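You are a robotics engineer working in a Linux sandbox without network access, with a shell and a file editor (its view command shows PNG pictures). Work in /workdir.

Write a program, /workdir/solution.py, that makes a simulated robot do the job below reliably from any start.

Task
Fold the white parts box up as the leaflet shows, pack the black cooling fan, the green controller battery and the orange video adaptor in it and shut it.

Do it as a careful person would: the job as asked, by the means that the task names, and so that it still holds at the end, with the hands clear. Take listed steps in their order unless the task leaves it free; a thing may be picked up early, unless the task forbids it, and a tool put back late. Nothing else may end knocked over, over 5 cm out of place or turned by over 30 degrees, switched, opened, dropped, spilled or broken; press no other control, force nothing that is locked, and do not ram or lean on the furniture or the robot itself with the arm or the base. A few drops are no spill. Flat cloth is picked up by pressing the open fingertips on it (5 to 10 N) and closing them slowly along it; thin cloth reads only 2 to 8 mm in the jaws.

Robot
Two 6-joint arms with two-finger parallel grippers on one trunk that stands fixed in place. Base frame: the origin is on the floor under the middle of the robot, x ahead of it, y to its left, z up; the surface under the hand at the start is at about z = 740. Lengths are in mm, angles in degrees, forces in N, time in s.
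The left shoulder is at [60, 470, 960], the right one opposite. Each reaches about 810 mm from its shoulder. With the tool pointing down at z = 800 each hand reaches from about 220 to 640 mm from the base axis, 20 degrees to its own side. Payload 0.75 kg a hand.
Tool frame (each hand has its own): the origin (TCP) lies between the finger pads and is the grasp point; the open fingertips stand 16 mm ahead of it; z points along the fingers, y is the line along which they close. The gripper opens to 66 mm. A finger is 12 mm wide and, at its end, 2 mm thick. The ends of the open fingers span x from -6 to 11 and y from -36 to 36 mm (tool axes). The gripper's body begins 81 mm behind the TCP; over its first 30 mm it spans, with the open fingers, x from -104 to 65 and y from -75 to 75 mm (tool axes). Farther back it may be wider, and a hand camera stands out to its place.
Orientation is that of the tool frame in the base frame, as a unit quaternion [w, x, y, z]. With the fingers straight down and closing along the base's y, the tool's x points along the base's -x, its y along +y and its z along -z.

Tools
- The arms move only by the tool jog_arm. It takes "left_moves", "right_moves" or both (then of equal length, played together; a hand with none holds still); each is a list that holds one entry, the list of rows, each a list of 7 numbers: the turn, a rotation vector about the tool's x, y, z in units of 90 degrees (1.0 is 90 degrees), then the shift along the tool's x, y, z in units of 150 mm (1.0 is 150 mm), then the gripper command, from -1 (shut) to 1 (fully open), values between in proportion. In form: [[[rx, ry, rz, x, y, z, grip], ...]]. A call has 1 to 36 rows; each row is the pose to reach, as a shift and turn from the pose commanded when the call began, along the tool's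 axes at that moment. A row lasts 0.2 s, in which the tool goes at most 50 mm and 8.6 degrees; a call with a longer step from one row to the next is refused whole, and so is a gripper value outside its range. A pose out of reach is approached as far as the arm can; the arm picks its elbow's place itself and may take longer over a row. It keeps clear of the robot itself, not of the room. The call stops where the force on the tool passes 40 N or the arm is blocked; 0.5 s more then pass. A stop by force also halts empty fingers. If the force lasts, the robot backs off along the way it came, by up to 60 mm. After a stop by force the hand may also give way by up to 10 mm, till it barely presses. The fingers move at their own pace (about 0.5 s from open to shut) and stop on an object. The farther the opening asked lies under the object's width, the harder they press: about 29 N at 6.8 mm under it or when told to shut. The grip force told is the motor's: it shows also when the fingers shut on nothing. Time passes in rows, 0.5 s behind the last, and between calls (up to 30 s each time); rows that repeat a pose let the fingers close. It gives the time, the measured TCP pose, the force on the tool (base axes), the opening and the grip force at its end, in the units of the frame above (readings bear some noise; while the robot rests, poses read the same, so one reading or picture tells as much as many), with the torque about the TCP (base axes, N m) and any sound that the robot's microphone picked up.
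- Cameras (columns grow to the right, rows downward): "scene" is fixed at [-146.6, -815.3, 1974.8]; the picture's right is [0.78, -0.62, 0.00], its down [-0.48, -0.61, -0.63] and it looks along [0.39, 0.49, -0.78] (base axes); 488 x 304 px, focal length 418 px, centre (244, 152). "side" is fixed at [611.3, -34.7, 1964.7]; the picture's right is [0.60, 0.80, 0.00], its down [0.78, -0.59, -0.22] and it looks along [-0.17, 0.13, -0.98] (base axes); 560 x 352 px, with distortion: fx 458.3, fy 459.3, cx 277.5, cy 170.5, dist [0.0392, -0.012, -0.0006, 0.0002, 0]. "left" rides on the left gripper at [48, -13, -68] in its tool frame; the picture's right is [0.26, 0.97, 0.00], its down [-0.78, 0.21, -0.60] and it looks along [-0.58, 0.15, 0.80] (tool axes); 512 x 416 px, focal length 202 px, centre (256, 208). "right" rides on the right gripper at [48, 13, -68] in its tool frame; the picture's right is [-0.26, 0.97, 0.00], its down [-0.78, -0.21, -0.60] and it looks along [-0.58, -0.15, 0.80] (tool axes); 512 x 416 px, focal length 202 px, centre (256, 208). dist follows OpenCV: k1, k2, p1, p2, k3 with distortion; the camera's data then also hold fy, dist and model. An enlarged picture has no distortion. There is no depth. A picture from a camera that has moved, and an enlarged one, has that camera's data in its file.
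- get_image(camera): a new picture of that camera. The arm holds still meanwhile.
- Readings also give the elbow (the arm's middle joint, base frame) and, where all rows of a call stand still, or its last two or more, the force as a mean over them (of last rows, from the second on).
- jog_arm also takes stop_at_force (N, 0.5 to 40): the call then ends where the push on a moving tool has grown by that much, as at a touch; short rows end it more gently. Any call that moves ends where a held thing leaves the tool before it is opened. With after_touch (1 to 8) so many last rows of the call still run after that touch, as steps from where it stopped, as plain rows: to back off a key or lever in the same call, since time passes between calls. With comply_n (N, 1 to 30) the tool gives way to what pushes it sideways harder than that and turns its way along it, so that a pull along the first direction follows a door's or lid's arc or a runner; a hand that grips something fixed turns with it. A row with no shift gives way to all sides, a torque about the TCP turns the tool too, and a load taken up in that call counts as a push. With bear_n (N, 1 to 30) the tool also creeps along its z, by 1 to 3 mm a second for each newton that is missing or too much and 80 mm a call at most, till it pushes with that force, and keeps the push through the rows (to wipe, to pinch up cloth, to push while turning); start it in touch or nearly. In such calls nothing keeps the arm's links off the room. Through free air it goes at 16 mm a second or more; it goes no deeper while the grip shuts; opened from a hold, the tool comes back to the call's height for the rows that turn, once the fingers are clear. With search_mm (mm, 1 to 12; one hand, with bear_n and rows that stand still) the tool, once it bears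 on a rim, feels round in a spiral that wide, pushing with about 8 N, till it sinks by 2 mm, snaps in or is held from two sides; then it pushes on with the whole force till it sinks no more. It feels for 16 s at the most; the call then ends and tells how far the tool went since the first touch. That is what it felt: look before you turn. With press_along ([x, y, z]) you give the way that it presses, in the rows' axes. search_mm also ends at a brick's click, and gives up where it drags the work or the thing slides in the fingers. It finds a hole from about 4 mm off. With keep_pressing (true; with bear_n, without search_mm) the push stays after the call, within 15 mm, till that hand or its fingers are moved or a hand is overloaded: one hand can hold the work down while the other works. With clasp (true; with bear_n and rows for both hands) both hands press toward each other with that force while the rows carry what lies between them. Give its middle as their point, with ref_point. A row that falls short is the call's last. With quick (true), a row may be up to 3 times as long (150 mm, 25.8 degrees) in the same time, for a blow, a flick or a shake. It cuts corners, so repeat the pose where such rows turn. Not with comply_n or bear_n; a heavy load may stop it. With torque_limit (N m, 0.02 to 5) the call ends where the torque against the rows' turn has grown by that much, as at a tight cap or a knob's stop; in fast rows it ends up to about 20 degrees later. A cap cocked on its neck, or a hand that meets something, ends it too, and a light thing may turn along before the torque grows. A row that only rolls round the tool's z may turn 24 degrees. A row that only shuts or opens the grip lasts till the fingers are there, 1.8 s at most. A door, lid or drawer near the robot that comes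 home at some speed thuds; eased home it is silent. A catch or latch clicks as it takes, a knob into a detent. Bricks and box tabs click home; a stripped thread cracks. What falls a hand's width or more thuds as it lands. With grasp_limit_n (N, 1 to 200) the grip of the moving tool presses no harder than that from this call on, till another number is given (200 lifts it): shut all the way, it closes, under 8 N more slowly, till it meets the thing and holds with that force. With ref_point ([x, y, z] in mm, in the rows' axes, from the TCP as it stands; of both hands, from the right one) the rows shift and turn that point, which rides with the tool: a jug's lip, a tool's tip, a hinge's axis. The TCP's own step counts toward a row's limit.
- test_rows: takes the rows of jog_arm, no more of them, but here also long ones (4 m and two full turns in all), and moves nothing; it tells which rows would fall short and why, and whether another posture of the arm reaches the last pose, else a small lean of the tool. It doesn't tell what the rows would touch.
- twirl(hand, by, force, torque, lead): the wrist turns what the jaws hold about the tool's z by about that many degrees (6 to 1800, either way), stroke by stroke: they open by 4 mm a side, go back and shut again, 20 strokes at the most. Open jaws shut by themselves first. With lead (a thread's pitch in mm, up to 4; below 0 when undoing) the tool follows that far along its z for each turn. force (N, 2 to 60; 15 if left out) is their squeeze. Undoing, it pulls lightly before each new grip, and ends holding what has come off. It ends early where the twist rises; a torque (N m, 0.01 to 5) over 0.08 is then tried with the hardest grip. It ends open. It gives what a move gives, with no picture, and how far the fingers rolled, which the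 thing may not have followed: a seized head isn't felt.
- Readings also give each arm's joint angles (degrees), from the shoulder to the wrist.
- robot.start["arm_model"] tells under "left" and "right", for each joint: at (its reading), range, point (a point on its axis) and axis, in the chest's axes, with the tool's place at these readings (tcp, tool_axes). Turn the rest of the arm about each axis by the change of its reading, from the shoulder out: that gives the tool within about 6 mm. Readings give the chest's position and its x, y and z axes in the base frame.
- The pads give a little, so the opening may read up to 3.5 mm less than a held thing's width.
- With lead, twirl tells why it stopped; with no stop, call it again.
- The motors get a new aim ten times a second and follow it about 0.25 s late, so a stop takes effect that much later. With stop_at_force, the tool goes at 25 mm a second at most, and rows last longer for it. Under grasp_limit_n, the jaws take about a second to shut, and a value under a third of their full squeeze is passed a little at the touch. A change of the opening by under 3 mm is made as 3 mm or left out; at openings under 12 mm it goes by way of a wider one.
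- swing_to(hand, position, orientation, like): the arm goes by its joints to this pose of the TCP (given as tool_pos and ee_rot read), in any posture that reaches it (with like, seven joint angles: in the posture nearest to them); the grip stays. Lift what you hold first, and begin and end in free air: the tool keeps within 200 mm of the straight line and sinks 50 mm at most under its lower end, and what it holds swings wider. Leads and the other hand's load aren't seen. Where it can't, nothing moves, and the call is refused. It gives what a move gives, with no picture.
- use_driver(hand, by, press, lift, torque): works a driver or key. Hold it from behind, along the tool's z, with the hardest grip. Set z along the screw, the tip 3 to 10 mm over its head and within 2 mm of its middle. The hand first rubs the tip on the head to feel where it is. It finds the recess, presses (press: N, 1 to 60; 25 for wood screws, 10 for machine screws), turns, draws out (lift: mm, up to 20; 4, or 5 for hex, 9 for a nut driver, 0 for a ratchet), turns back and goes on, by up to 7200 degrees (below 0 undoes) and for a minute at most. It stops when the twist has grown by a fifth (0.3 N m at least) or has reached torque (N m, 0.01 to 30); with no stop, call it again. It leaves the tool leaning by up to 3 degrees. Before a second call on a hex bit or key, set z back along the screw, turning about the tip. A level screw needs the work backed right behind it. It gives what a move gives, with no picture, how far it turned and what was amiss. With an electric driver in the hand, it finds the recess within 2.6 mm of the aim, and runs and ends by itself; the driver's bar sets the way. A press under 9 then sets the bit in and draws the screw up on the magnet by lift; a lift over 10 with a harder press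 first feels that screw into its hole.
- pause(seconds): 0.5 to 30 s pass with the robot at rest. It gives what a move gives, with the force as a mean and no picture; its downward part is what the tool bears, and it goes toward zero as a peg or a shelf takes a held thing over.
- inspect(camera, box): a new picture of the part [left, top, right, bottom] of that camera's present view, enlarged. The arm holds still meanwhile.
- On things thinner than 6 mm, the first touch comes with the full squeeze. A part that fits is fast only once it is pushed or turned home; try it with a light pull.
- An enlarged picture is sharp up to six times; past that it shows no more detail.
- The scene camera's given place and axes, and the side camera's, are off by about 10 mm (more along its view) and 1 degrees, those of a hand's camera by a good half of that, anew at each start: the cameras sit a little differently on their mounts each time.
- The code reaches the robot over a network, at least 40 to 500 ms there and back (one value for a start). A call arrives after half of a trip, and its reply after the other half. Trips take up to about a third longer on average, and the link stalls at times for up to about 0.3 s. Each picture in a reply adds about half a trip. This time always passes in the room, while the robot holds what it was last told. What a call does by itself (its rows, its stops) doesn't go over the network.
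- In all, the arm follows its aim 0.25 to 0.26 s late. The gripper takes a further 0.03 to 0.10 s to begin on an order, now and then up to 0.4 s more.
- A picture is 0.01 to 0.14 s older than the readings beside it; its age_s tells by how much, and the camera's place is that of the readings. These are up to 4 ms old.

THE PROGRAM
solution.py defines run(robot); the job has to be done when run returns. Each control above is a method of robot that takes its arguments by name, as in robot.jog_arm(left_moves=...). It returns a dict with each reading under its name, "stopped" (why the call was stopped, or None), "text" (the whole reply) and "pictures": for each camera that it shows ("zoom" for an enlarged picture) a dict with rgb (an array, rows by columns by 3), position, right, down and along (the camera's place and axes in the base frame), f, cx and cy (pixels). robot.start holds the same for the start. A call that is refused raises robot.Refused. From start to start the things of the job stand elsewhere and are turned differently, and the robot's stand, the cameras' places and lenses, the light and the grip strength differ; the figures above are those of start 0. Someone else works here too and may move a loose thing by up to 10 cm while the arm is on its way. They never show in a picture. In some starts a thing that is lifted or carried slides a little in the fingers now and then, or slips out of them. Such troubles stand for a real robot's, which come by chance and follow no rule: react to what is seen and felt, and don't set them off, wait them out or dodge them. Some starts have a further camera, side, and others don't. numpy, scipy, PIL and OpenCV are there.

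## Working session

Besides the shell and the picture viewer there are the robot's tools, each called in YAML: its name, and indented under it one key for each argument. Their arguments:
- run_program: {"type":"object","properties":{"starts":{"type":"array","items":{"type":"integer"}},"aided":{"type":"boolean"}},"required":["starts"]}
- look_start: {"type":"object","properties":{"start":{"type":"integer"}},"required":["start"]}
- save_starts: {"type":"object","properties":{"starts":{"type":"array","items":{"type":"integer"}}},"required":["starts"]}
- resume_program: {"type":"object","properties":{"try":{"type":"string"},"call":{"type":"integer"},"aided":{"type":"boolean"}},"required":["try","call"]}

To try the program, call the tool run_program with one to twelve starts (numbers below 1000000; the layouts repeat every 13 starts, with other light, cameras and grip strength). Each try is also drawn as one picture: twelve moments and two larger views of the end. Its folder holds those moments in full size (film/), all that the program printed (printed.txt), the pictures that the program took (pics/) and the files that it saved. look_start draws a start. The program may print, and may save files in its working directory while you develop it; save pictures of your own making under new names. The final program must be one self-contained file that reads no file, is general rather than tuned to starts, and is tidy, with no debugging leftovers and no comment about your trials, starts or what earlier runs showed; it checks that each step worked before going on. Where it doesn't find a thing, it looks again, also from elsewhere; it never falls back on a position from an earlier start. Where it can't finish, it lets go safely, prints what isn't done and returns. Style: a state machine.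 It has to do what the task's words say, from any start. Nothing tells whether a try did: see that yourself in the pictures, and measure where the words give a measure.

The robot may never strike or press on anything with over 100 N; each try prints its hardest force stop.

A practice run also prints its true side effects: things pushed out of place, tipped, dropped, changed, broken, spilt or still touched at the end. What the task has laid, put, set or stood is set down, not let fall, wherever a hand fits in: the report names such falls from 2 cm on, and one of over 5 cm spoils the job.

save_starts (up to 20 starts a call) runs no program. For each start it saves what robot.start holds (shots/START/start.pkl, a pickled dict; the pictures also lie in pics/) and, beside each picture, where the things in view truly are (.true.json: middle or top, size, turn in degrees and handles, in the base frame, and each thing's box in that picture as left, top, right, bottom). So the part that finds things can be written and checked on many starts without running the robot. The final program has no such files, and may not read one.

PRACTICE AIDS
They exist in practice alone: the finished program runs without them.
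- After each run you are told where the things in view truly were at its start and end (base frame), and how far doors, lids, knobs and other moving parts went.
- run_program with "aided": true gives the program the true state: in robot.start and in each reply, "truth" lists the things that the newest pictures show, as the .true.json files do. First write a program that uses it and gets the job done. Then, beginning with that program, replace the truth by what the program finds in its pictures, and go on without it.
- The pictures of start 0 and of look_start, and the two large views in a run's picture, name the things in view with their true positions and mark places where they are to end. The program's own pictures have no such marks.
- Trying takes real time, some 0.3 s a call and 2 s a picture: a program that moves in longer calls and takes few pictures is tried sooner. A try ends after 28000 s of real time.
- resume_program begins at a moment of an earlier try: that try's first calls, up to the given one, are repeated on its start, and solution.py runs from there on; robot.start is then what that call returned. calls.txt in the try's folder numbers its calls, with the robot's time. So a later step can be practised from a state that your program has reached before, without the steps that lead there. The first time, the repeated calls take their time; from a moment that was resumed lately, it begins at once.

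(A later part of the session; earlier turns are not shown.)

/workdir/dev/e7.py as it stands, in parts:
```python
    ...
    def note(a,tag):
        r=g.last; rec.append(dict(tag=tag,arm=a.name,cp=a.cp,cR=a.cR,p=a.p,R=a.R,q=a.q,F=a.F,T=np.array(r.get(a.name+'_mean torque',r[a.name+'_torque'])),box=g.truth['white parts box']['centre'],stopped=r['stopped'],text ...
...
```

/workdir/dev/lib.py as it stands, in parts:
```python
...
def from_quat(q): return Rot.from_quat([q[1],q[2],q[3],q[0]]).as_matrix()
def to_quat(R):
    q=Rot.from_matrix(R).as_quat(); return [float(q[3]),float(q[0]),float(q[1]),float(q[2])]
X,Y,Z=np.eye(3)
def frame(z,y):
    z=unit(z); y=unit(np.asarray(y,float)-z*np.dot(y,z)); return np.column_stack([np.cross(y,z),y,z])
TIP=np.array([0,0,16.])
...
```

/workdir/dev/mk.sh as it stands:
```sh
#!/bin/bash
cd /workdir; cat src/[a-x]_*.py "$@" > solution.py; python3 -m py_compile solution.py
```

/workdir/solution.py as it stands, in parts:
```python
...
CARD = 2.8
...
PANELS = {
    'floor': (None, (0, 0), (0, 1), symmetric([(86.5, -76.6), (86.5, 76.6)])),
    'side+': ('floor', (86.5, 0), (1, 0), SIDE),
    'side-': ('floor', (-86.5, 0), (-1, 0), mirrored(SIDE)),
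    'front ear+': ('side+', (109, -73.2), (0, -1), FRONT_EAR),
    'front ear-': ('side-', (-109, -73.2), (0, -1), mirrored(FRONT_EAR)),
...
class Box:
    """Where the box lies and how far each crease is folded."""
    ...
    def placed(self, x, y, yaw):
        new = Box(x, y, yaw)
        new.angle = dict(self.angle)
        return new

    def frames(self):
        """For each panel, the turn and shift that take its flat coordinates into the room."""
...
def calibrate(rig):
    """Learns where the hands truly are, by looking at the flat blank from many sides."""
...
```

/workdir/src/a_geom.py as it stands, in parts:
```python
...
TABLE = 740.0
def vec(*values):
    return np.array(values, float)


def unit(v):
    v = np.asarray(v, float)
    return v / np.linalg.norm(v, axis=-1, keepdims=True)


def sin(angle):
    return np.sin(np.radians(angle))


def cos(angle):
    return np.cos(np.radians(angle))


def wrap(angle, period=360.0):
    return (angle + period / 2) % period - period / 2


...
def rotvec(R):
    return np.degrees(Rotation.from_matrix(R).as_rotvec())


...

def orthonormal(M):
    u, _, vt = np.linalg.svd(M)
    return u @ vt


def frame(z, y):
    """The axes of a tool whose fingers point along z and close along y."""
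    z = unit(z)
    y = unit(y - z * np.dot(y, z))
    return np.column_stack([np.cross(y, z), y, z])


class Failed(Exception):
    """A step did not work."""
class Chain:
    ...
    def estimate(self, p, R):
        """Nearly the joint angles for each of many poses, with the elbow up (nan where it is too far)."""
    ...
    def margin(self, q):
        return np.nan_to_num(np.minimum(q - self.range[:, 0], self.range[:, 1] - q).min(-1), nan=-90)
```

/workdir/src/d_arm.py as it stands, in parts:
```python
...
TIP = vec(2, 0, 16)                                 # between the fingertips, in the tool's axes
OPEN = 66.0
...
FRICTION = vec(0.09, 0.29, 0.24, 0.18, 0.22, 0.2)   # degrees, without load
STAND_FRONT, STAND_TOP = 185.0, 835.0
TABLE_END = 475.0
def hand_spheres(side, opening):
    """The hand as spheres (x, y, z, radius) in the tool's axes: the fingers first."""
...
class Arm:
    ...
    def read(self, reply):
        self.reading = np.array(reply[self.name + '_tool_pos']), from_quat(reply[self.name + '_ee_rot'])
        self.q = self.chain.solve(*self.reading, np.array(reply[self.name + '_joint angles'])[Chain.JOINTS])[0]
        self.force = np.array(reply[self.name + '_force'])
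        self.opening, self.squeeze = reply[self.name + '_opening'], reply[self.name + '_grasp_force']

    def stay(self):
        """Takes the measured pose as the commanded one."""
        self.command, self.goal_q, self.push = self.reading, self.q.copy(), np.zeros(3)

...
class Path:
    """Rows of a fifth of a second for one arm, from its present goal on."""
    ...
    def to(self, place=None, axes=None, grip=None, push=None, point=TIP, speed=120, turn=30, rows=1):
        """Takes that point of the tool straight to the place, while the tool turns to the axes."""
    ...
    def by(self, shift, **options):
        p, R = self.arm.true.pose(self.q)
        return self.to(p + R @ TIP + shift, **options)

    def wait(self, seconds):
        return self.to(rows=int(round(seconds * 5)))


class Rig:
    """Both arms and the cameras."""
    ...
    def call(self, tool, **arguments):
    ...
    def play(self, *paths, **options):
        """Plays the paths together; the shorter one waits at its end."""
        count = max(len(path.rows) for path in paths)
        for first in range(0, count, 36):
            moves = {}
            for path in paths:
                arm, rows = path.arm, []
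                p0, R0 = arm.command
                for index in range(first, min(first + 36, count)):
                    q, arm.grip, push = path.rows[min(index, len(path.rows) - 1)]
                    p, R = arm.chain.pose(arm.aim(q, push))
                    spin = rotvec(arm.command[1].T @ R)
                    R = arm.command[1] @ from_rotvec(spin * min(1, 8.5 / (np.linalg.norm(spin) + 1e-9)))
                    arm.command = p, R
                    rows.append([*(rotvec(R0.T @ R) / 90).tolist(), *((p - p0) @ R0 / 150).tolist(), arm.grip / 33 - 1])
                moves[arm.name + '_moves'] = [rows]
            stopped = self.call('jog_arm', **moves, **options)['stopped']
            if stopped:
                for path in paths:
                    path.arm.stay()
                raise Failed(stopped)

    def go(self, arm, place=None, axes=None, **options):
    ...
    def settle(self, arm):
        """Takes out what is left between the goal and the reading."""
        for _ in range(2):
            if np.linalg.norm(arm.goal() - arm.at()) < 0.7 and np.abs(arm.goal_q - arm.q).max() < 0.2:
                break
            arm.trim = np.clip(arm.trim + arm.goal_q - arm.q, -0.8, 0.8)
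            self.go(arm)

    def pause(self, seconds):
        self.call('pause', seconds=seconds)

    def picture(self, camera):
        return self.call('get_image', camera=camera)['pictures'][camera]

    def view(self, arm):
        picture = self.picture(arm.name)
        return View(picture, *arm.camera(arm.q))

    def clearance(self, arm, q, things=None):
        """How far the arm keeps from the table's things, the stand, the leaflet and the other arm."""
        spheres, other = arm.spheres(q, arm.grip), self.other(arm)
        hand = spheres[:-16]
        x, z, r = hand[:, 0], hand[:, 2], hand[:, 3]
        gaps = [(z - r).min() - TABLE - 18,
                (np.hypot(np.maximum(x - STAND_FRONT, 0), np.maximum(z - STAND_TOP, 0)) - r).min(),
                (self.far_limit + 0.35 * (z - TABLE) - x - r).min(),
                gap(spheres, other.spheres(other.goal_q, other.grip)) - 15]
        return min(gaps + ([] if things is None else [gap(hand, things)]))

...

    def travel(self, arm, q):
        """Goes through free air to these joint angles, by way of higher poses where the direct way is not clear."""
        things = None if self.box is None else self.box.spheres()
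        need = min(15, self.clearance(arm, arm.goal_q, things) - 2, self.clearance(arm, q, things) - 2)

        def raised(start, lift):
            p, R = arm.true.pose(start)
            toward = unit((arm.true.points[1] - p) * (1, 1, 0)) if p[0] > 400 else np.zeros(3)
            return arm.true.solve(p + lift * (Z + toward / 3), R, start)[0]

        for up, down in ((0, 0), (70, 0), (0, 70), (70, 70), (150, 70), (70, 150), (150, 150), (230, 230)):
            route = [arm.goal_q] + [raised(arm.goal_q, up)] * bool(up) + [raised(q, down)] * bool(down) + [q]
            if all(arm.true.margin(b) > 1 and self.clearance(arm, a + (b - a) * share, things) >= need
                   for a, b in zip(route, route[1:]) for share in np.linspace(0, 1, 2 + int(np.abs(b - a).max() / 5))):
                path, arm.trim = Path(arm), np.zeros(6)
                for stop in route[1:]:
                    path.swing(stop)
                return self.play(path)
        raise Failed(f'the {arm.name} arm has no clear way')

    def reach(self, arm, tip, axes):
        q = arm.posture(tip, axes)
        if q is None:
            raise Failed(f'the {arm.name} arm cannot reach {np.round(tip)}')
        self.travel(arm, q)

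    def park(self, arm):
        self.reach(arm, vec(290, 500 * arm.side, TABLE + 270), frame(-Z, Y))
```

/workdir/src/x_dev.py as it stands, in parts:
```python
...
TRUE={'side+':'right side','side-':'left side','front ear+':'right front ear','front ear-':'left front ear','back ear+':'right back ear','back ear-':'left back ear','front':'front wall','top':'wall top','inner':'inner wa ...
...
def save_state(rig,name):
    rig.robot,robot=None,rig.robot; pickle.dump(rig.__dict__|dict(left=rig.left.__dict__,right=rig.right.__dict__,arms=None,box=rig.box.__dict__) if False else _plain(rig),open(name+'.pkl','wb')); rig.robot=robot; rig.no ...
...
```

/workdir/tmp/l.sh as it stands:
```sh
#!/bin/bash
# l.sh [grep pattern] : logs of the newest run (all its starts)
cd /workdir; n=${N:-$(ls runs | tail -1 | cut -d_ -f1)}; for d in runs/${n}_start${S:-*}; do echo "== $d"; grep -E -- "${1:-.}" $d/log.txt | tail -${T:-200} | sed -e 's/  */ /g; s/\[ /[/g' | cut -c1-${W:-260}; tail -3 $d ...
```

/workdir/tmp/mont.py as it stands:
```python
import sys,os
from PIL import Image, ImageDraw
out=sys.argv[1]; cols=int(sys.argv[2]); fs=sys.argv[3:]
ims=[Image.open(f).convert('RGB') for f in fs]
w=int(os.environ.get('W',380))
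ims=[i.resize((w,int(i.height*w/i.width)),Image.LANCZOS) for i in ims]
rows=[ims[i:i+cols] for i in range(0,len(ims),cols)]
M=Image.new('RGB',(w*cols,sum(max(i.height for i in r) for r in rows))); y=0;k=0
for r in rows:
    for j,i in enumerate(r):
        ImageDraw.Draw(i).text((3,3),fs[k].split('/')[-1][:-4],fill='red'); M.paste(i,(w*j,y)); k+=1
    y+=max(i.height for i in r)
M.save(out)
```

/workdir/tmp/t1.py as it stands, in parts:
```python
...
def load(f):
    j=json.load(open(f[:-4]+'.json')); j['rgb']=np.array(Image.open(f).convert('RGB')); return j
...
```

run_program:
  starts: [0,3,12]
  aided: true

```text
start 0: the program ran to its end; ended at 125 s after 55 calls; force stops 0; side effects: none; picture: runs/026_start0/film.png
truly, at the start (base frame, mm): white parts box middle [420.0, 224.0, 741.0], turned 10.0 degrees; black cooling fan middle [400.0, -43.0, 748.0], turned 25.0 degrees; white parts box inside top [420.0, 226.0, 743.0], turned 10.0 degrees; green controller battery middle [548.0, 32.0, 748.0], turned -80.0 degrees; orange video adaptor middle [495.0, -71.0, 748.0], turned 175.0 degrees; white parts box left side middle [312.0, 206.0, 741.0], turned to 0.0 degrees (shut 90.0, open 0.0); white parts box left back ear middle [296.0, 303.0, 741.0], turned to 0.0 degrees (shut 90.0, open 0.0); white parts box back wall middle [403.0, 322.0, 741.0], turned to -0.0 degrees (shut 90.0, open 0.0); white parts box left front ear middle [330.0, 106.0, 741.0], turned to -0.0 degrees (shut 90.0, open 0.0); white parts box front wall middle [437.0, 126.0, 741.0], turned to -0.0 degrees (shut 90.0, open 0.0); white parts box wall top middle [441.0, 101.0, 741.0], turned to -0.0 degrees (shut 90.0, open 0.0); white parts box inner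 wall middle [445.0, 76.0, 741.0], turned to 0.0 degrees (shut 90.0, open 0.0); white parts box right side middle [528.0, 242.0, 741.0], turned to 0.0 degrees (shut 90.0, open 0.0); white parts box left lid wing middle [289.0, 401.0, 741.0], turned to 0.0 degrees (shut 90.0, open 0.0); white parts box lid middle [387.0, 415.0, 741.0], turned to 0.0 degrees (shut 90.0, open 0.0); white parts box right back ear middle [511.0, 340.0, 741.0], turned to 0.0 degrees (shut 90.0, open 0.0)
truly, at the end (base frame, mm): white parts box middle [420.0, 224.0, 741.0], turned 10.0 degrees; black cooling fan middle [400.0, -43.0, 748.0], turned 25.0 degrees; white parts box inside top [420.0, 226.0, 743.0], turned 10.0 degrees; green controller battery middle [548.0, 32.0, 748.0], turned -80.0 degrees; orange video adaptor middle [495.0, -71.0, 748.0], turned 175.0 degrees; white parts box left lid wing middle [289.0, 401.0, 741.0], turned to 0.0 degrees (shut 90.0, open 0.0); white parts box lid middle [387.0, 415.0, 741.0], turned to 0.0 degrees (shut 90.0, open 0.0); white parts box lid flap middle [372.0, 503.0, 741.0], turned to 0.0 degrees (shut 90.0, open 0.0); white parts box left back ear middle [296.0, 303.0, 741.0], turned to 0.0 degrees (shut 90.0, open 0.0); white parts box back wall middle [403.0, 322.0, 741.0], turned to -0.0 degrees (shut 90.0, open 0.0); white parts box right lid wing middle [485.0, 434.0, 741.0], turned to 0.0 degrees (shut 90.0, open 0.0); white parts box left side middle [312.0, 206.0, 741.0], turned to 0.0 degrees (shut 90.0, open 0.0); white parts box right back ear middle [511.0, 340.0, 741.0], turned to 0.0 degrees (shut 90.0, open 0.0); red test plug middle [445.0, -312.0, 745.0], turned 90.0 degrees; green test plug middle [415.0, -288.0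, 745.0], turned 90.0 degrees; white parts box right side middle [528.0, 242.0, 741.0], turned to 0.0 degrees (shut 90.0, open 0.0)
truly, parts that move: white parts box left side turns from 90 (shut) to 0 (open) degrees: 0 at the start, 0 to 0 on the way, 0 at the end; white parts box left back ear turns from 90 (shut) to 0 (open) degrees: 0 at the start, 0 to 0 on the way, 0 at the end; white parts box back wall turns from 90 (shut) to 0 (open) degrees: -0 at the start, -0 to -0 on the way, -0 at the end; white parts box left front ear turns from 90 (shut) to 0 (open) degrees: -0 at the start, -0 to -0 on the way, -0 at the end; white parts box front wall turns from 90 (shut) to 0 (open) degrees: -0 at the start, -0 to -0 on the way, -0 at the end; white parts box wall top turns from 90 (shut) to 0 (open) degrees: -0 at the start, -0 to -0 on the way, -0 at the end; white parts box inner wall turns from 90 (shut) to 0 (open) degrees: 0 at the start, 0 to 0 on the way, 0 at the end; white parts box right side turns from 90 (shut) to 0 (open) degrees: 0 at the start, 0 to 0 on the way, 0 at the end

start 3: the program ran to its end; ended at 106 s after 66 calls; force stops 0; side effects: none; picture: runs/026_start3/film.png
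truly, at the start (base frame, mm): white parts box middle [308.0, 171.0, 741.0], turned -13.0 degrees; black cooling fan middle [280.0, -77.0, 748.0], turned -96.0 degrees; white parts box inside top [309.0, 173.0, 743.0], turned -13.0 degrees; green controller battery middle [512.0, -174.0, 748.0], turned -41.0 degrees; orange video adaptor middle [547.0, 8.0, 748.0], turned 144.0 degrees; white parts box right back ear middle [437.0, 243.0, 741.0], turned to 0.0 degrees (shut 90.0, open 0.0); white parts box right lid wing middle [449.0, 340.0, 741.0], turned to 0.0 degrees (shut 90.0, open 0.0); white parts box right side middle [415.0, 146.0, 741.0], turned to 0.0 degrees (shut 90.0, open 0.0); white parts box back wall middle [331.0, 268.0, 741.0], turned to -0.0 degrees (shut 90.0, open 0.0); white parts box lid middle [352.0, 359.0, 741.0], turned to 0.0 degrees (shut 90.0, open 0.0); white parts box lid flap middle [372.0, 447.0, 741.0], turned to 0.0 degrees (shut 90.0, open 0.0); white parts box inner wall middle [274.0, 24.0, 741.0], turned to 0.0 degrees (shut 90.0, open 0.0); white parts box right front ear middle [392.0, 47.0, 741.0], turned to -0.0 degrees (shut 90.0, open 0.0); white parts box wall top middle [280.0, 49.0, 741.0], turned to -0.0 degrees (shut 90.0, open 0.0); white parts box front wall middle [286.0, 74.0, 741.0], turned to -0.0 degrees (shut 90.0, open 0.0); leaflet middle [746.0, 180.0, 873.0], turned -85.0 degrees
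truly, at the end (base frame, mm): white parts box middle [308.0, 171.0, 741.0], turned -13.0 degrees; black cooling fan middle [280.0, -77.0, 748.0], turned -96.0 degrees; white parts box inside top [309.0, 173.0, 743.0], turned -13.0 degrees; green controller battery middle [512.0, -174.0, 748.0], turned -41.0 degrees; orange video adaptor middle [547.0, 8.0, 748.0], turned 144.0 degrees; green test plug middle [415.0, -338.0, 745.0], turned 90.0 degrees; red test plug middle [445.0, -362.0, 745.0], turned 90.0 degrees; yellow test plug middle [475.0, -354.0, 745.0], turned 90.0 degrees; white parts box left back ear middle [225.0, 292.0, 741.0], turned to 0.0 degrees (shut 90.0, open 0.0); white parts box left side middle [202.0, 196.0, 741.0], turned to 0.0 degrees (shut 90.0, open 0.0); white test plug middle [505.0, -346.0, 745.0], turned 90.0 degrees; white parts box left lid wing middle [256.0, 385.0, 741.0], turned to 0.0 degrees (shut 90.0, open 0.0); black test plug middle [535.0, -338.0, 745.0], turned 90.0 degrees; blue test plug middle [565.0, -362.0, 745.0], turned 90.0 degrees; white parts box left front ear middle [179.0, 97.0, 741.0], turned to -0.0 degrees (shut 90.0, open 0.0); orange test plug middle [595.0, -354.0, 745.0], turned 90.0 degrees
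truly, parts that move: white parts box right back ear turns from 90 (shut) to 0 (open) degrees: 0 at the start, 0 to 0 on the way, 0 at the end; white parts box right lid wing turns from 90 (shut) to 0 (open) degrees: 0 at the start, 0 to 0 on the way, 0 at the end; white parts box right side turns from 90 (shut) to 0 (open) degrees: 0 at the start, 0 to 0 on the way, 0 at the end; white parts box back wall turns from 90 (shut) to 0 (open) degrees: -0 at the start, -0 to -0 on the way, -0 at the end; white parts box lid turns from 90 (shut) to 0 (open) degrees: 0 at the start, 0 to 0 on the way, 0 at the end; white parts box lid flap turns from 90 (shut) to 0 (open) degrees: 0 at the start, 0 to 0 on the way, 0 at the end; white parts box inner wall turns from 90 (shut) to 0 (open) degrees: 0 at the start, 0 to 0 on the way, 0 at the end; white parts box right front ear turns from 90 (shut) to 0 (open) degrees: -0 at the start, -0 to -0 on the way, -0 at the end
FAILED the left camera has too few views of the box

start 12: the program ran to its end; ended at 141 s after 55 calls; force stops 1, the hardest at 45 N; side effects: parts box is still touched; parts box back is still touched; parts box right side is still touched; picture: runs/026_start12/film.png
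truly, at the start (base frame, mm): white parts box middle [437.0, 334.0, 741.0], turned 157.0 degrees; black cooling fan middle [386.0, -158.0, 748.0], turned 108.0 degrees; white parts box inside top [437.0, 333.0, 743.0], turned 157.0 degrees; green controller battery middle [338.0, -29.0, 748.0], turned -59.0 degrees; orange video adaptor middle [622.0, -200.0, 748.0], turned -114.0 degrees; white parts box right lid wing middle [269.0, 193.0, 741.0], turned to 0.0 degrees (shut 90.0, open 0.0); white parts box lid middle [361.0, 157.0, 741.0], turned to 0.0 degrees (shut 90.0, open 0.0); white parts box lid flap middle [326.0, 75.0, 741.0], turned to 0.0 degrees (shut 90.0, open 0.0); white parts box back wall middle [398.0, 243.0, 741.0], turned to -0.0 degrees (shut 90.0, open 0.0); white parts box right back ear middle [298.0, 287.0, 741.0], turned to 0.0 degrees (shut 90.0, open 0.0); white parts box left lid wing middle [451.0, 115.0, 741.0], turned to 0.0 degrees (shut 90.0, open 0.0); white parts box left back ear middle [499.0, 201.0, 741.0], turned to 0.0 degrees (shut 90.0, open 0.0); white parts box right side middle [337.0, 377.0, 741.0], turned to 0.0 degrees (shut 90.0, open 0.0); white parts box left side middle [538.0, 291.0, 741.0], turned to 0.0 degrees (shut 90.0, open 0.0); yellow test plug middle [475.0, -304.0, 745.0], turned 90.0 degrees; white parts box front wall middle [477.0, 426.0, 741.0], turned to -0.0 degrees (shut 90.0, open 0.0)
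truly, at the end (base frame, mm): white parts box middle [452.0, 325.0, 742.0], turned 155.0 degrees; black cooling fan middle [386.0, -158.0, 748.0], turned 108.0 degrees; white parts box inside top [451.0, 323.0, 743.0], turned 155.0 degrees; green controller battery middle [338.0, -29.0, 748.0], turned -59.0 degrees; orange video adaptor middle [622.0, -200.0, 748.0], turned -114.0 degrees; white parts box right back ear middle [312.0, 281.0, 742.0], turned to 0.8 degrees (shut 90.0, open 0.0); white parts box right side middle [352.0, 370.0, 742.0], turned to -0.6 degrees (shut 90.0, open 0.0); white parts box right lid wing middle [280.0, 188.0, 742.0], turned to 0.0 degrees (shut 90.0, open 0.0); white parts box back wall middle [410.0, 235.0, 742.0], turned to 0.1 degrees (shut 90.0, open 0.0); white parts box lid middle [371.0, 149.0, 742.0], turned to -0.3 degrees (shut 90.0, open 0.0); white parts box right front ear middle [395.0, 463.0, 742.0], turned to 0.1 degrees (shut 90.0, open 0.0); white parts box front wall middle [493.0, 415.0, 742.0], turned to 0.1 degrees (shut 90.0, open 0.0); white parts box left back ear middle [510.0, 190.0, 742.0], turned to 0.0 degrees (shut 90.0, open 0.0); white parts box lid flap middle [334.0, 68.0, 742.0], turned to 0.0 degrees (shut 90.0, open 0.0); white parts box wall top middle [504.0, 439.0, 742.0], turned to -0.0 degrees (shut 90.0, open 0.0); white parts box left side middle [551.0, 280.0, 742.0], turned to 0.0 degrees (shut 90.0, open 0.0)
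truly, parts that move: white parts box right lid wing turns from 90 (shut) to 0 (open) degrees: 0 at the start, 0 to 0 on the way, 0 at the end; white parts box lid turns from 90 (shut) to 0 (open) degrees: 0 at the start, -0.3 to 0 on the way, -0.3 at the end; white parts box lid flap turns from 90 (shut) to 0 (open) degrees: 0 at the start, 0 to 0 on the way, 0 at the end; white parts box back wall turns from 90 (shut) to 0 (open) degrees: -0 at the start, -0 to 0.1 on the way, 0.1 at the end; white parts box right back ear turns from 90 (shut) to 0 (open) degrees: 0 at the start, 0 to 0.8 on the way, 0.8 at the end; white parts box left lid wing turns from 90 (shut) to 0 (open) degrees: 0 at the start, 0 to 0 on the way, 0 at the end; white parts box left back ear turns from 90 (shut) to 0 (open) degrees: 0 at the start, 0 to 0 on the way, 0 at the end; white parts box right side turns from 90 (shut) to 0 (open) degrees: 0 at the start, -0.6 to 0 on the way, -0.6 at the end
FAILED stopped in row 7 (left hand): the force on the tool passed its limit at 45 N (the readings are from after the stop); the commanded pose is now the measured one
```

```bash
cd /workdir; tmp/l.sh; cat runs/026_start12/calls.txt | tail -22 | tr '\n' ';'; W=250 python3 tmp/mont.py tmp/m.png 6 $(ls runs/026_start12/pics/*left.png | tail -9) runs/026_start12/film/$(ls runs/026_start12/film | tail -1) $(ls runs/026_start3/pics/*left.png | tail -14)
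```

```text
== runs/026_start0
 !! left hand out of reach, approached as far as the arm can: row 15 (row 15: the arm would meet the robot's body; short by 6.0 mm and 1.0 degrees)
125s misfit [1.4 0.9 0.5 1.1 0.8 1.2 0.9 0.7 0.9 0.6 0.9 0.9 0.8 2.9 0.8 1.6 1. 1.3 5.4 0.9] [-0.4 0.3 -0.7 4.2 -0.4 1.7 1. -0.6 -0.6 -0.2 0.1 0. 1.3 0.1 0.8 -0.2 -0. -0. ] [1.5 0.5 0.4 -7.2 1.5 -2.6 -0.1 0.7 2.2 -0.3 -0.3 0. 1.4 0.4 0.4 0.1 0.3 -0. ]
125s cpu 17.6 box [421.5 214.5 740. ] 8.9
125s #55 truth: [420, 224, 741] 10 
125s saved cal after call 55
== runs/026_start12
 !! left hand out of reach, approached as far as the arm can: row 14 (row 14: the arm would meet the robot's body; short by 9.0 mm and 5.0 degrees)
 !! left hand out of reach, approached as far as the arm can: row 1 (row 1: the arm would meet the robot's body; short by 15.0 mm and 8.0 degrees)
 !! left hand out of reach, approached as far as the arm can: row 20 (row 20: joint 6 at its end (1 is at the shoulder); short by 13.0 mm and 9.0 degrees)
 !! left hand out of reach, approached as far as the arm can: row 2 (row 2: joint 6 at its end (1 is at the shoulder); short by 20.0 mm and 5.0 degrees)
 !! left hand out of reach, approached as far as the arm can: row 1 (row 1: joint 6 at its end (1 is at the shoulder); short by 30.0 mm and 7.0 degrees)
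 !! left hand out of reach, approached as far as the arm can: row 1 (row 1: joint 6 at its end (1 is at the shoulder); short by 16.0 mm and 8.0 degrees)
 !! stopped in row 7 (left hand): the force on the tool passed its limit at 45 N (the readings are from after the stop); the commanded pose is now the measured one
FAILED stopped in row 7 (left hand): the force on the tool passed its limit at 45 N (the readings are from after the stop); the commanded pose is now the measured one
== runs/026_start3
 !! left hand out of reach, approached as far as the arm can: row 3 (row 3: the arm would meet the robot's body; short by 8.0 mm and 4.0 degrees)
 !! left hand out of reach, approached as far as the arm can: row 1 (row 1: the arm would meet the robot's body; short by 16.0 mm and 8.0 degrees)
 !! left hand out of reach, approached as far as the arm can: row 2 (row 2: the arm would meet the robot's body; short by 15.0 mm and 5.0 degrees)
 !! left hand out of reach, approached as far as the arm can: row 2 (row 2: the arm would meet the robot's body; short by 10.0 mm and 2.0 degrees)
 !! left hand out of reach, approached as far as the arm can: row 3 (row 3: joint 6 at its end (1 is at the shoulder); short by 7.0 mm and 4.0 degrees)
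 !! left hand out of reach, approached as far as the arm can: row 7 (row 7: the arm would meet the robot's body; short by 11.0 mm and 8.0 degrees)
 !! left hand out of reach, approached as far as the arm can: row 1 (row 1: the arm would meet the robot's body; short by 20.0 mm and 8.0 degrees)
 !! left hand out of reach, approached as far as the arm can: row 1 (row 1: the arm would meet the robot's body; short by 37.0 mm and 4.0 degrees)
 !! left hand out of reach, approached as far as the arm can: row 7 (row 7: joint 6 at its end (1 is at the shoulder); short by 5.0 mm and 7.0 degrees)
 !! left hand out of reach, approached as far as the arm can: row 1 (row 1: joint 6 at its end (1 is at the shoulder); short by 7.0 mm and 8.0 degrees)
 !! left hand out of reach, approached as far as the arm can: row 5 (row 5: the arm would meet the robot's body; short by 6.0 mm and 4.0 degrees)
FAILED the left camera has too few views of the box
34 97.6 s jog_arm;35 98.2 s get_image;36 100.5 s jog_arm;37 101.2 s get_image;38 102.1 s get_image;39 108.0 s jog_arm;40 108.8 s get_image;41 115.3 s jog_arm;42 115.8 s get_image;43 117.8 s jog_arm;44 118.5 s get_image;45 124.8 s jog_arm;46 125.4 s get_image;47 127.5 s jog_arm;48 128.2 s get_image;49 130.5 s jog_arm;50 131.1 s get_image;51 132.9 s jog_arm;52 133.5 s get_image;53 137.4 s jog_arm;54 138.1 s get_image;55 140.9 s jog_arm;
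```

View /workdir/tmp/m.png

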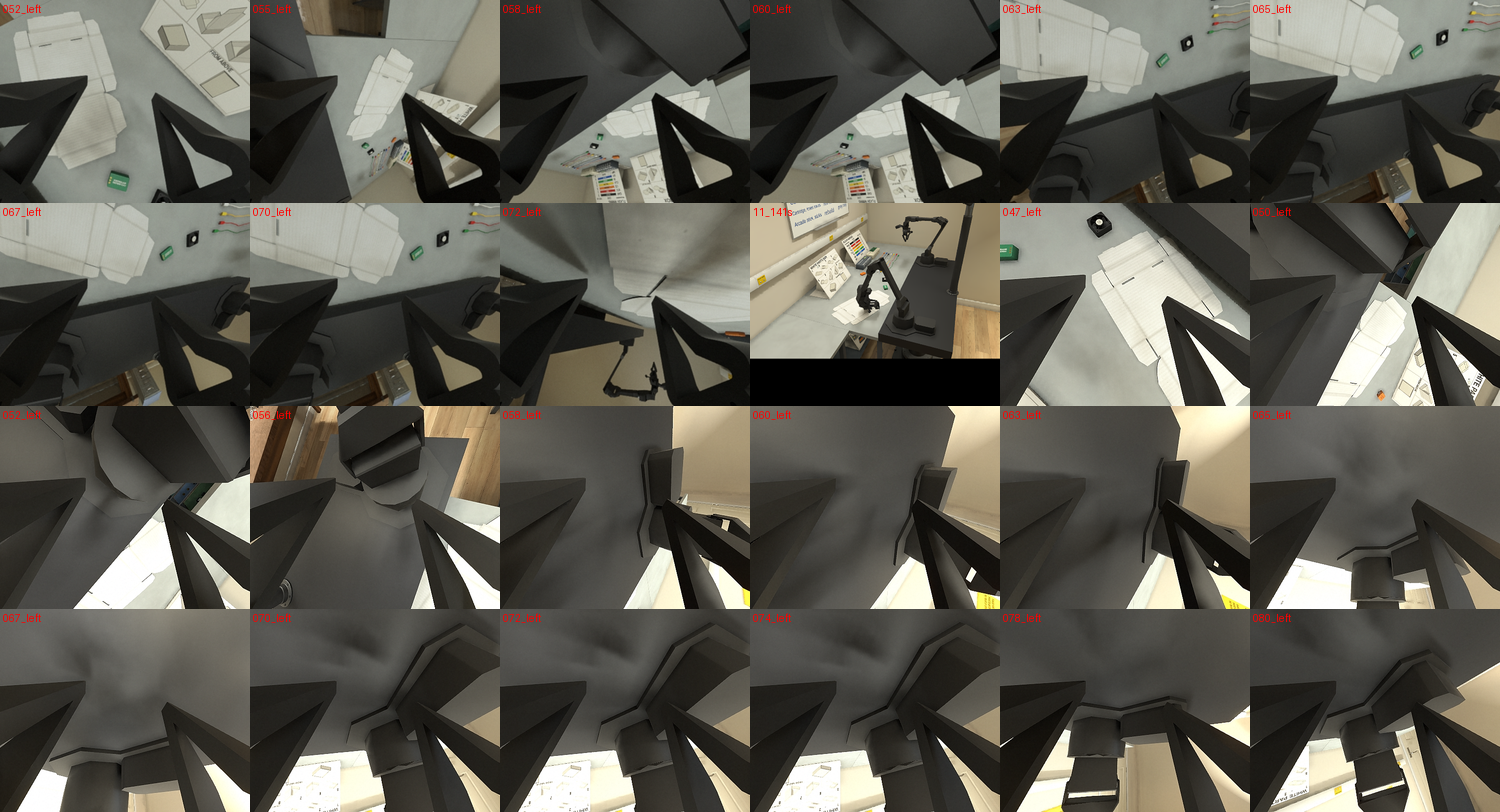

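```bash
cd /workdir; cat > tmp/ed.py <<'E'
def sub(f,a,b,n=1):
    f='/workdir/'+f; s=open(f).read(); assert a in s,(f,a); open(f,'w').write(s.replace(a,b,n))
def between(f,a,b,new):
    f='/workdir/'+f; s=open(f).read(); i=s.index(a); j=s.index(b,i) if b else len(s); open(f,'w').write(s[:i]+new+s[j:])
E
python3 - <<'E'
exec(open('/workdir/tmp/ed.py').read())
d='src/d_arm.py'
sub('src/a_geom.py',"def orthonormal(M):","""def to_quat(R):
    return np.roll(Rotation.from_matrix(R).as_quat(), 1).tolist()


def orthonormal(M):""")
sub(d,"""            stopped = self.call('jog_arm', **moves, **options)['stopped']
            if stopped:
                for path in paths:
                    path.arm.stay()
                raise Failed(stopped)
""","""            reply = self.call('jog_arm', **moves, **options)
            if reply['stopped'] or 'out of reach' in reply['text']:
                for path in paths:
                    self.halt(path.arm, known=bool(reply['stopped']))
                raise Failed(reply['stopped'] or 'a pose was out of reach')

    def halt(self, arm, known):
        \"\"\"Takes up the arm's goal anew where a call has left it.\"\"\"
        arm.stay()
        if not known:
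            self.call('swing_to', hand=arm.name, position=arm.command[0].tolist(), orientation=to_quat(arm.command[1]),
                      like=np.insert(arm.q, 2, 0).tolist())
""")
between(d,"    def clearance(self","    def travel(self",'''    def room_gap(self, arm, centres, radii):
        """How far these spheres keep from the stand, the arm's own base and the leaflet."""
        x, y, z = np.moveaxis(centres, -1, 0)
        shoulder = arm.true.points[1]
        gaps = (np.hypot(np.maximum(x - STAND_FRONT, 0), np.maximum(z - STAND_TOP, 0)),
                np.hypot(x - shoulder[0], y - shoulder[1]) - BASE_RADIUS, self.far_limit + 0.35 * (z - TABLE) - x)
        return (np.min(gaps, axis=0) - radii).min(-1)

    def clearance(self, arm, q, things=None):
        """How far the arm keeps from the room, the things on the table and the other arm."""
        spheres, other = arm.spheres(q, arm.grip), self.other(arm)
        hand = spheres[:-16]
        gaps = [(hand[:, 2] - hand[:, 3]).min() - TABLE - 18, self.room_gap(arm, hand[:, :3], hand[:, 3]),
                gap(spheres, other.spheres(other.goal_q, other.grip)) - 15]
        return min(gaps + ([] if things is None else [gap(hand, things)]))

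    far_limit = 620.0

''')
sub(d,"STAND_FRONT, STAND_TOP = 185.0, 835.0","STAND_FRONT, STAND_TOP, BASE_RADIUS = 185.0, 835.0, 125.0")
sub(d,"frame(-Z, Y))","frame(-Z, Y))")
sub(d,"vec(290, 500 * arm.side, TABLE + 270)","vec(320, 520 * arm.side, TABLE + 270)")
E
cat > src/f_stage.py <<'E'


# ---------------------------------------------------------------- bringing the box within reach

def feasible(rig, arm, places, poses):
    """For each place (x, y, yaw) of the box: whether the arm can go through these poses, given in the box's axes."""
    turns = Rotation.from_euler('z', places[:, 2:], degrees=True).as_matrix()
    middles = np.c_[places[:, :2], np.full(len(places), TABLE)]
    live, last = np.arange(len(places)), None
    for tip, axes in poses:
        if not len(live):
            break
        tips, R = middles[live] + turns[live] @ tip, turns[live] @ axes
        tools, spheres = tips - R @ TIP, hand_spheres(arm.side, 40)[10:]
        q = arm.true.estimate(tools, R)
        good = (arm.true.margin(q) > 5) & (q[:, 4] > 14) & (tips[:, 1] < TABLE_END - 30)
        good &= rig.room_gap(arm, tools[:, None] + spheres[:, :3] @ R.transpose(0, 2, 1), spheres[:, 3]) > 6
        if last is not None:
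            good &= np.abs(q - last).max(1) < 100
        live, last = live[good], q[good]
    return np.isin(np.arange(len(places)), live)


def free_for_box(rig, places):
    """For each place of the box: whether it lies clear of the stand, the leaflet and the things on the table."""
    hull = cv2.convexHull(np.float32(rig.box.placed(0, 0, 0).spheres()[:, :2]))[:, 0]
    turns = Rotation.from_euler('z', places[:, 2:], degrees=True).as_matrix()[:, :2, :2]
    corners = places[:, None, :2] + hull @ turns.transpose(0, 2, 1)
    now = (rig.box.middle[:2] + hull @ rig.box.axes[:2, :2].T)[:, 0]
    good = (corners[..., 0].min(1) >= min(STAND_FRONT + 10, now.min() - 1)) & (places[:, 1] < TABLE_END - 80)
    good &= corners[..., 0].max(1) <= max(rig.far_limit - 10, now.max() + 1)
    normals = unit(np.roll(hull, -1, axis=0) - hull)[:, ::-1] * (1, -1)
    for item in rig.loose_items():
        spots = np.einsum('pi,pij->pj', item.middle[:2] - places[:, :2], turns)
        good &= (spots @ normals.T - (hull * normals).sum(1)).max(1) > 45
    return good


def grips(box):
    """The ways to take hold of the box to slide it: the hand's pose in the box's axes, and whether it pinches a wall."""
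    flat, found = box.placed(0, 0, 0).frames(), []
    for name, u in (('side+', 111), ('side-', -111)):
        if 65 < box.angle[name] < 115:
            R, t = flat[name]
            found += [(R @ (u, v, CARD / 2) + t - Z * TABLE, frame(-Z, X * hand), True) for v in (0, -35, 35) for hand in (1, -1)]
    return found or [(vec(0, v, CARD), frame(-Z, Y * hand), False) for v in (40, -40) for hand in (1, -1)]


def slide_box(rig, arm, grip, place):
    tip, axes, pinched = grip
    start, end = rig.box, rig.box.placed(*place)
    hover = start.at(*tip) + Z * (45 if pinched else 25)
    rig.reach(arm, hover, start.axes @ axes)
    path = Path(arm).to(grip=30 if pinched else OPEN).to(start.at(*tip), speed=80)
    rig.play(path.to(grip=0, rows=2).wait(0.4).by(Z * 2) if pinched else path.to(push=-14 * Z), grasp_limit_n=200)
    path = Path(arm).to(end.at(*tip) + Z * 2 * pinched, end.axes @ axes, speed=70, turn=15).wait(0.2)
    path.to(end.at(*tip), grip=30 if pinched else OPEN, push=np.zeros(3), rows=3).wait(0.4).by(Z * 50)
    rig.play(path)
    rig.box = end


def stage(rig, arm, ways, later=()):
    """Slides the box, if need be, to where the arm can do one of the ways (lists of poses), and as many of the later
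    jobs as may be. Gives the index of that way."""
    for _ in range(4):
        here = vec(*rig.box.middle[:2], rig.box.yaw)
        fits = [feasible(rig, arm, here[None], poses)[0] for poses in ways]
        if any(fits):
            return fits.index(True)
        holds = [grip for grip in grips(rig.box) if feasible(rig, arm, here[None], [grip[:2]])[0]]
        if not holds:
            raise Failed(f'the {arm.name} arm cannot reach the box')
        turns = np.arange(-40, 41, 8) if holds[0][2] else [0]
        steps = np.arange(-300, 301, 15)
        moves = np.stack(np.meshgrid(steps, steps, turns), -1).reshape(-1, 3)
        moves = moves[free_for_box(rig, here + moves)]
        slack = [(0, 0, 0), (12, 0, 2), (-12, 0, -2), (0, 12, -2), (0, -12, 2)]

        def roomy(job):
            return np.any([np.all([feasible(rig, arm, here + moves + s, poses) for s in slack], 0) for poses in job], 0)

        moves = moves[roomy(ways)]
        score = 150 * np.cumprod([roomy(job) for job in later], 0).sum(0) - np.linalg.norm(moves * (1, 1, 3), axis=1)
        for move in moves[np.argsort(-score)[:50]]:
            way = here + move * np.linspace(0, 1, 6)[:, None]
            usable = [grip for grip in holds if feasible(rig, arm, way, [grip[:2]]).all()]
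            if usable:
                slide_box(rig, arm, usable[0], here + move)
                rig.locate(arm)
                break
        else:
            raise Failed('there is no place for the box where it can be worked on')
    raise Failed('the box does not slide as it should')
E
cat > src/g_fold.py <<'E'


# ---------------------------------------------------------------- folding a flap that lies on the table

INNER, OUTER = -1, 1        # the finger toward the middle of the box, and the other one
CRANK, PINCH_TILT, FOLD_TILT = 48.0, -15.0, 42.0


class Crease:
    """A crease that lies on the table, as a frame to work in: outward from it, and height. A positive tilt leans the
    hand over the box."""

    def __init__(self, box, name, hand=1, along=0.0):
        _, crease, way, outline = PANELS[name]
        self.name, self.hand, self.length = name, hand, REACHES[name]
        self.out = box.axes @ (*way, 0)
        self.origin = box.at(*crease) + along * np.cross(Z, self.out)

    def at(self, out, height):
        return self.origin + self.out * out + Z * height

    def on_flap(self, radius, angle, side=0):
        """A point of the flap folded by that angle: in its middle plane, or on its inner or outer face."""
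        return self.at(radius * cos(angle) + side * CARD / 2 * sin(angle),
                       CARD / 2 + radius * sin(angle) - side * CARD / 2 * cos(angle))

    def axes(self, tilt):
        return frame(self.out * sin(tilt) - Z * cos(tilt), self.hand * (self.out * cos(tilt) + Z * sin(tilt)))

    def finger(self, which, opening):
        return TIP + Y * self.hand * which * opening / 2

    def pose(self, which, place, tilt, opening):
        """The hand's pose that has the tip of that finger at the place."""
        return place + self.axes(tilt) @ (TIP - self.finger(which, opening)), self.axes(tilt)


REACHES = {'side+': 44.5, 'side-': 44.5, 'wing+': 37.1, 'wing-': 37.1, 'flap': 36.5, 'inner': 42.6, 'front': 48.0}


def flap_poses(name, hand):
    """The poses that folding this flap takes, in the box's axes."""
    crease = Crease(Box(0, 0, 0), name, hand)
    pin = crease.at(crease.length - 63, CARD)
    poses = [crease.pose(INNER, pin, tilt, 60) for tilt in (0, CRANK / 2, CRANK, CRANK / 2, 0)]
    poses += [crease.pose(OUTER, crease.on_flap(crease.length - 18, 90 + tilt) - Z * 12, tilt, 20)
              for tilt in (PINCH_TILT, 10, FOLD_TILT)]
    return [(tip - Z * TABLE, axes) for tip, axes in poses]


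def land(rig, arm, crease, edge):
    """Sets the open fingers down, one on the card and one just over the table outside the edge, and levels them by
    touch. Gives the hand's tilt and the height at which the inner finger reads when it is on the card."""
    level = -np.degrees(CARD / OPEN)
    outside = crease.at(edge + 3.5, 0)
    rig.play(Path(arm).to(*crease.pose(OUTER, outside + Z * 9, level - 2, OPEN), grip=OPEN, speed=80))
    rig.settle(arm)
    rig.play(Path(arm).to(*crease.pose(OUTER, outside, level - 2, OPEN), speed=25).to(push=-14 * Z).wait(0.2))
    table = arm.at(crease.finger(OUTER, OPEN))[2]
    rig.play(Path(arm).to(*crease.pose(OUTER, outside + Z * (table - TABLE + 2.3), level + 2, OPEN), rows=3).wait(0.2))
    card = arm.at(crease.finger(INNER, OPEN))[2]
    tilt = np.degrees((table + 0.7 - card) / OPEN)
    pin = crease.at(edge + 3.5 - OPEN, card - TABLE)
    for _ in range(3):
        rig.play(Path(arm).to(*crease.pose(INNER, pin, tilt, OPEN), rows=2))
        gap = arm.at(crease.finger(OUTER, OPEN))[2] - arm.at(crease.finger(INNER, OPEN))[2] + card - table
        rig.note('level', table - TABLE, card - TABLE - CARD, 'gap', gap)
        if abs(gap - 0.7) < 0.35:
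            break
        tilt -= np.degrees((gap - 0.7) / OPEN)
    return tilt, card


def scoop(rig, arm, crease):
    """Lifts a flat flap: one finger pins the card, the other takes the flap's edge up as the hand turns."""
    tilt, card = land(rig, arm, crease, crease.length)
    rig.play(Path(arm).by(-crease.out * 1.5, push=-25 * Z))
    rig.play(Path(arm).to(grip=0), grasp_limit_n=8)
    rig.log('closed', arm)
    span = arm.opening
    if span < 54:
        raise Failed(f'the finger missed the edge of the {crease.name}')
    pin = arm.at(crease.finger(INNER, span)) * (1, 1, 0) + Z * card
    inside, path = span - crease.length, Path(arm)
    for angle in np.linspace(0, CRANK, 9)[1:]:
        opening = inside * cos(angle) + np.sqrt(crease.length ** 2 - (inside * sin(angle)) ** 2)
        path.to(*crease.pose(INNER, pin + Z * 3.2 * (angle / 45) ** 2.6, tilt + angle, opening), turn=15)
    rig.play(path.wait(2))
    rig.log('cranked', arm)
    held = arm.opening
    rig.play(Path(arm).to(push=-4 * Z).to(grip=held + 9).wait(0.6).by(Z * 35, push=np.zeros(3)), grasp_limit_n=200)
    rig.log('scooped', arm)


def fold_over(rig, arm, crease, angle, goal, seconds):
    """Pinches a flap that stands at the angle, folds it, and presses it on to the goal with the outer finger."""
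    depth, length = 18.0, crease.length
    radius = length - depth

    def pinching(angle, tilt, opening, clear=0.0):
        edge = crease.on_flap(length, angle, OUTER) + crease.out * clear
        return crease.pose(OUTER, edge + crease.axes(tilt)[:, 2] * min(depth, edge[2] - TABLE - 3), tilt, opening)

    tilt = float(np.clip(angle - 90, PINCH_TILT, 20))
    wide = min(OPEN, depth * np.tan(np.radians(np.clip(90 + tilt - angle, 0, 65))) + 24)
    tip, axes = pinching(angle, tilt, wide, 9)
    rig.play(Path(arm).to(tip - axes[:, 2] * 35, axes, grip=wide).to(tip, speed=60))
    path = Path(arm)
    for now in np.linspace(min(angle, 89 + tilt), 90 + tilt, 5):
        opening = depth * np.tan(np.radians(min(90 + tilt - now, 65))) + CARD
        path.to(*pinching(now, tilt, opening), grip=opening - 3, rows=2)
    rig.play(path.to(grip=0).wait(0.4))
    rig.log('pinched', arm)
    path = Path(arm)
    for now in np.linspace(90 + tilt, 90 + FOLD_TILT, 8)[1:]:
        path.to(crease.on_flap(radius, now), crease.axes(now - 90))
    rig.play(path)
    rig.log('folded', arm)
    path, start = Path(arm), 88 + FOLD_TILT
    for now, tilt, opening in ((start, FOLD_TILT, 14), (start + 2, 30, 22), (start + 6, 18, 32), (start + 12, 6, 40)):
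        path.to(*crease.pose(OUTER, crease.on_flap(radius, now, OUTER), tilt, opening), grip=opening, rows=2)
    rig.play(path)
    rig.log('turned back', arm)
    path = Path(arm)
    for now in np.linspace(start + 12, goal, 4)[1:]:
        path.to(*crease.pose(OUTER, crease.on_flap(radius, now, OUTER), 0, 40), rows=2)
    rig.play(path)
    rig.log('pressed', arm)
    rig.pause(seconds)
    path = Path(arm)
    for now, tilt in ((140, 6), (120, 15), (100, 15)):
        path.to(*crease.pose(OUTER, crease.on_flap(radius, now, OUTER), tilt, 40), rows=2)
    rig.play(path.by(crease.out * 12).by(Z * 45, axes=crease.axes(0)))
    rig.log('released', arm)
E
cat >> src/x_dev.py <<'E'
def true_box(rig):
    t=rig.truth['white parts box']; v=vec(*t['centre'][:2],t['yaw'])
    if not hasattr(rig,'shift'): rig.shift=vec(*rig.box.middle[:2],rig.box.yaw)-v; rig.shift[2]=wrap(rig.shift[2])
    b=rig.box.placed(*(v+rig.shift))
    for k,n in TRUE.items():
        if n in rig.truth: b.angle[k]=rig.truth[n]['now']
    return b
def record(rig,arm):
    v=rig.view(arm); n=len([f for f in os.listdir('.') if f.startswith('view')])
    b=true_box(rig); pickle.dump(dict(rgb=v.rgb,f=v.focal,cx=v.centre[0]+.5,cy=v.centre[1]+.5,position=v.place,right=v.axes[:,0],down=v.axes[:,1],along=v.axes[:,2],box=(*b.middle[:2],b.yaw),angle=b.angle),open(f'view{n:02d}.pkl','wb'))
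    return v
def _locate(rig,arm,*a,**k):
    record(rig,arm); rig.picture('scene'); rig.box=true_box(rig)
if not hasattr(Rig,'locate'): Rig.locate=_locate
if not hasattr(Rig,'loose_items'): Rig.loose_items=lambda rig:[]
def guarded(f):
    def run(robot):
        try: f(robot)
        except Failed as e: print('FAILED',e)
    return run
E
cat > dev/f2.py <<'E'
@guarded
def run(robot):
    rig=Rig(robot); calibrate(rig); L=rig.left; rig.log('truth'); rig.note('box',rig.box.middle,rig.box.yaw); rig.locate(L); save_state(rig,'cal')
    names=sorted(('side+','side-'),key=lambda n:Crease(rig.box,n).origin[0])
    for i,name in enumerate(names):
        t=time.process_time()
        hand=(1,-1)[stage(rig,L,[flap_poses(name,h) for h in(1,-1)],[[flap_poses(n,h) for h in(1,-1)] for n in names[i+1:]])]
        rig.log(f'staged {hand} cpu {time.process_time()-t:.1f}')
        c=Crease(rig.box,name,hand); rig.reach(L,*c.pose(OUTER,c.at(c.length,60),0,OPEN)); rig.locate(L); save_state(rig,'pre'+name)
        scoop(rig,L,Crease(rig.box,name,hand)); rig.locate(L); save_state(rig,'scooped'+name)
        fold_over(rig,L,Crease(rig.box,name,hand),rig.box.angle[name],165,3); rig.locate(L); rig.log('done')
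    save_state(rig,'sides')
E
dev/mk.sh dev/f2.py
cat > dev/dry.py <<'E'
"""kinematic dry run of solution.py with a perfect robot"""
import sys,pickle,json,glob,os,numpy as np
os.makedirs('/workdir/tmp/dry',exist_ok=True); os.chdir('/workdir/tmp/dry')
G={}; exec(open('/workdir/solution.py').read(),G); globals().update(G)
def make(s):
    st=pickle.load(open(f'/workdir/shots/{s}/start.pkl','rb'))
    class Rb:
        start=st
        class Refused(Exception): pass
    rig=Rig(Rb()); T=[v for v in json.load(open(glob.glob(f'/workdir/shots/{s}/**/*scene*.true.json',recursive=True)[0])).values() if isinstance(v,list)][0]
    t=[e for e in T if e['name']=='white parts box'][0]; rig.box=Box(*t['centre'][:2],t['yaw']); rig.t=0; rig.calls=0; rig.truth={}; rig.fresh=set()
    def play(*paths,**o):
        for p in paths:
            prev=p.arm.true.pose(p.arm.goal_q)
            for q,g,f in p.rows:
                P=p.arm.true.pose(q); assert np.linalg.norm(P[0]-prev[0])<46 and np.linalg.norm(rotvec(prev[1].T@P[1]))<8.4,('step',P[0]-prev[0],rotvec(prev[1].T@P[1])); prev=P
                p.arm.goal_q=p.arm.q=q; p.arm.grip=g; p.arm.push=f; p.arm.opening=max(g,62 if o.get('grasp_limit_n',200)<50 else 0)
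        rig.t+=max(len(p.rows) for p in paths)/5+.8; rig.calls+=1
    rig.play=play; rig.pause=lambda s:None; rig.locate=lambda *a,**k:None; rig.note=lambda *a:None; rig.log=lambda *a:None
    return rig
E
cat > tmp/t3.py <<'E'
exec(open('/workdir/dev/dry.py').read())
import time
for s in range(13):
    rig=make(s); L=rig.left; out=[]; t=time.process_time()
    try:
        rig.park(rig.right)
        names=sorted(('side+','side-'),key=lambda n:Crease(rig.box,n).origin[0])+['inner','wing+','wing-','flap']
        for i,name in enumerate(names):
            b=rig.box
            hand=(1,-1)[stage(rig,L,[flap_poses(name,h) for h in(1,-1)],[[flap_poses(n,h) for h in(1,-1)] for n in names[i+1:]])]
            out.append(f"{name}{'' if b is rig.box else [int(v) for v in (*rig.box.middle[:2],rig.box.yaw)]}")
            c=Crease(rig.box,name,hand); rig.reach(L,*c.pose(OUTER,c.at(c.length,60),0,OPEN))
            scoop(rig,L,c); fold_over(rig,L,c,35,165,3); rig.box.angle[name]=90
            if name=='inner': rig.box.angle['front']=rig.box.angle['top']=90
    except Failed as e: out.append(str(e))
    print(s,' '.join(out),f'{rig.t:.0f}s cpu {time.process_time()-t:.1f}')
E
python3 tmp/t3.py
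```

```text
0 side- side+ inner the left arm cannot reach [448.  68. 786.] 97s cpu 0.9
1 side-[400, 205, 8] side+ inner the left arm cannot reach [422.  48. 786.] 106s cpu 0.8
2 side+[419, 195, 177] side- the left arm cannot reach [537. 189. 787.] 80s cpu 0.5
3 side-[383, 171, -13] side+[383, 171, -5] inner wing+[443, 96, 19] wing- flap 257s cpu 1.6
4 side+[394, 211, 158] side-[394, 166, 174] the left arm cannot reach [512. 154. 787.] 87s cpu 0.7
5 side-[380, 139, -9] side+ the left arm cannot reach [497. 120. 787.] 71s cpu 0.4
6 side- side+[453, 292, 14] inner wing+[468, 157, 30] wing- flap 250s cpu 1.4
7 side- side+[382, 172, -4] inner wing+[442, 97, 20] wing- flap 249s cpu 1.4
8 side-[385, 141, -12] side+ the left arm cannot reach [501. 116. 787.] 71s cpu 0.4
9 side+[455, 207, 166] side-[335, 282, 198] inner wing+ wing- flap[335, 297, 182] 268s cpu 1.5
10 side-[449, 277, 15] the left arm cannot reach [344. 249. 753.] 32s cpu 0.3
11 side+[439, 259, 160] side-[334, 289, 200] inner wing+ wing- flap[334, 304, 184] 269s cpu 1.4
12 side+[437, 244, 157] side-[332, 274, 197] inner wing+ wing- flap[332, 289, 181] 262s cpu 1.3
```

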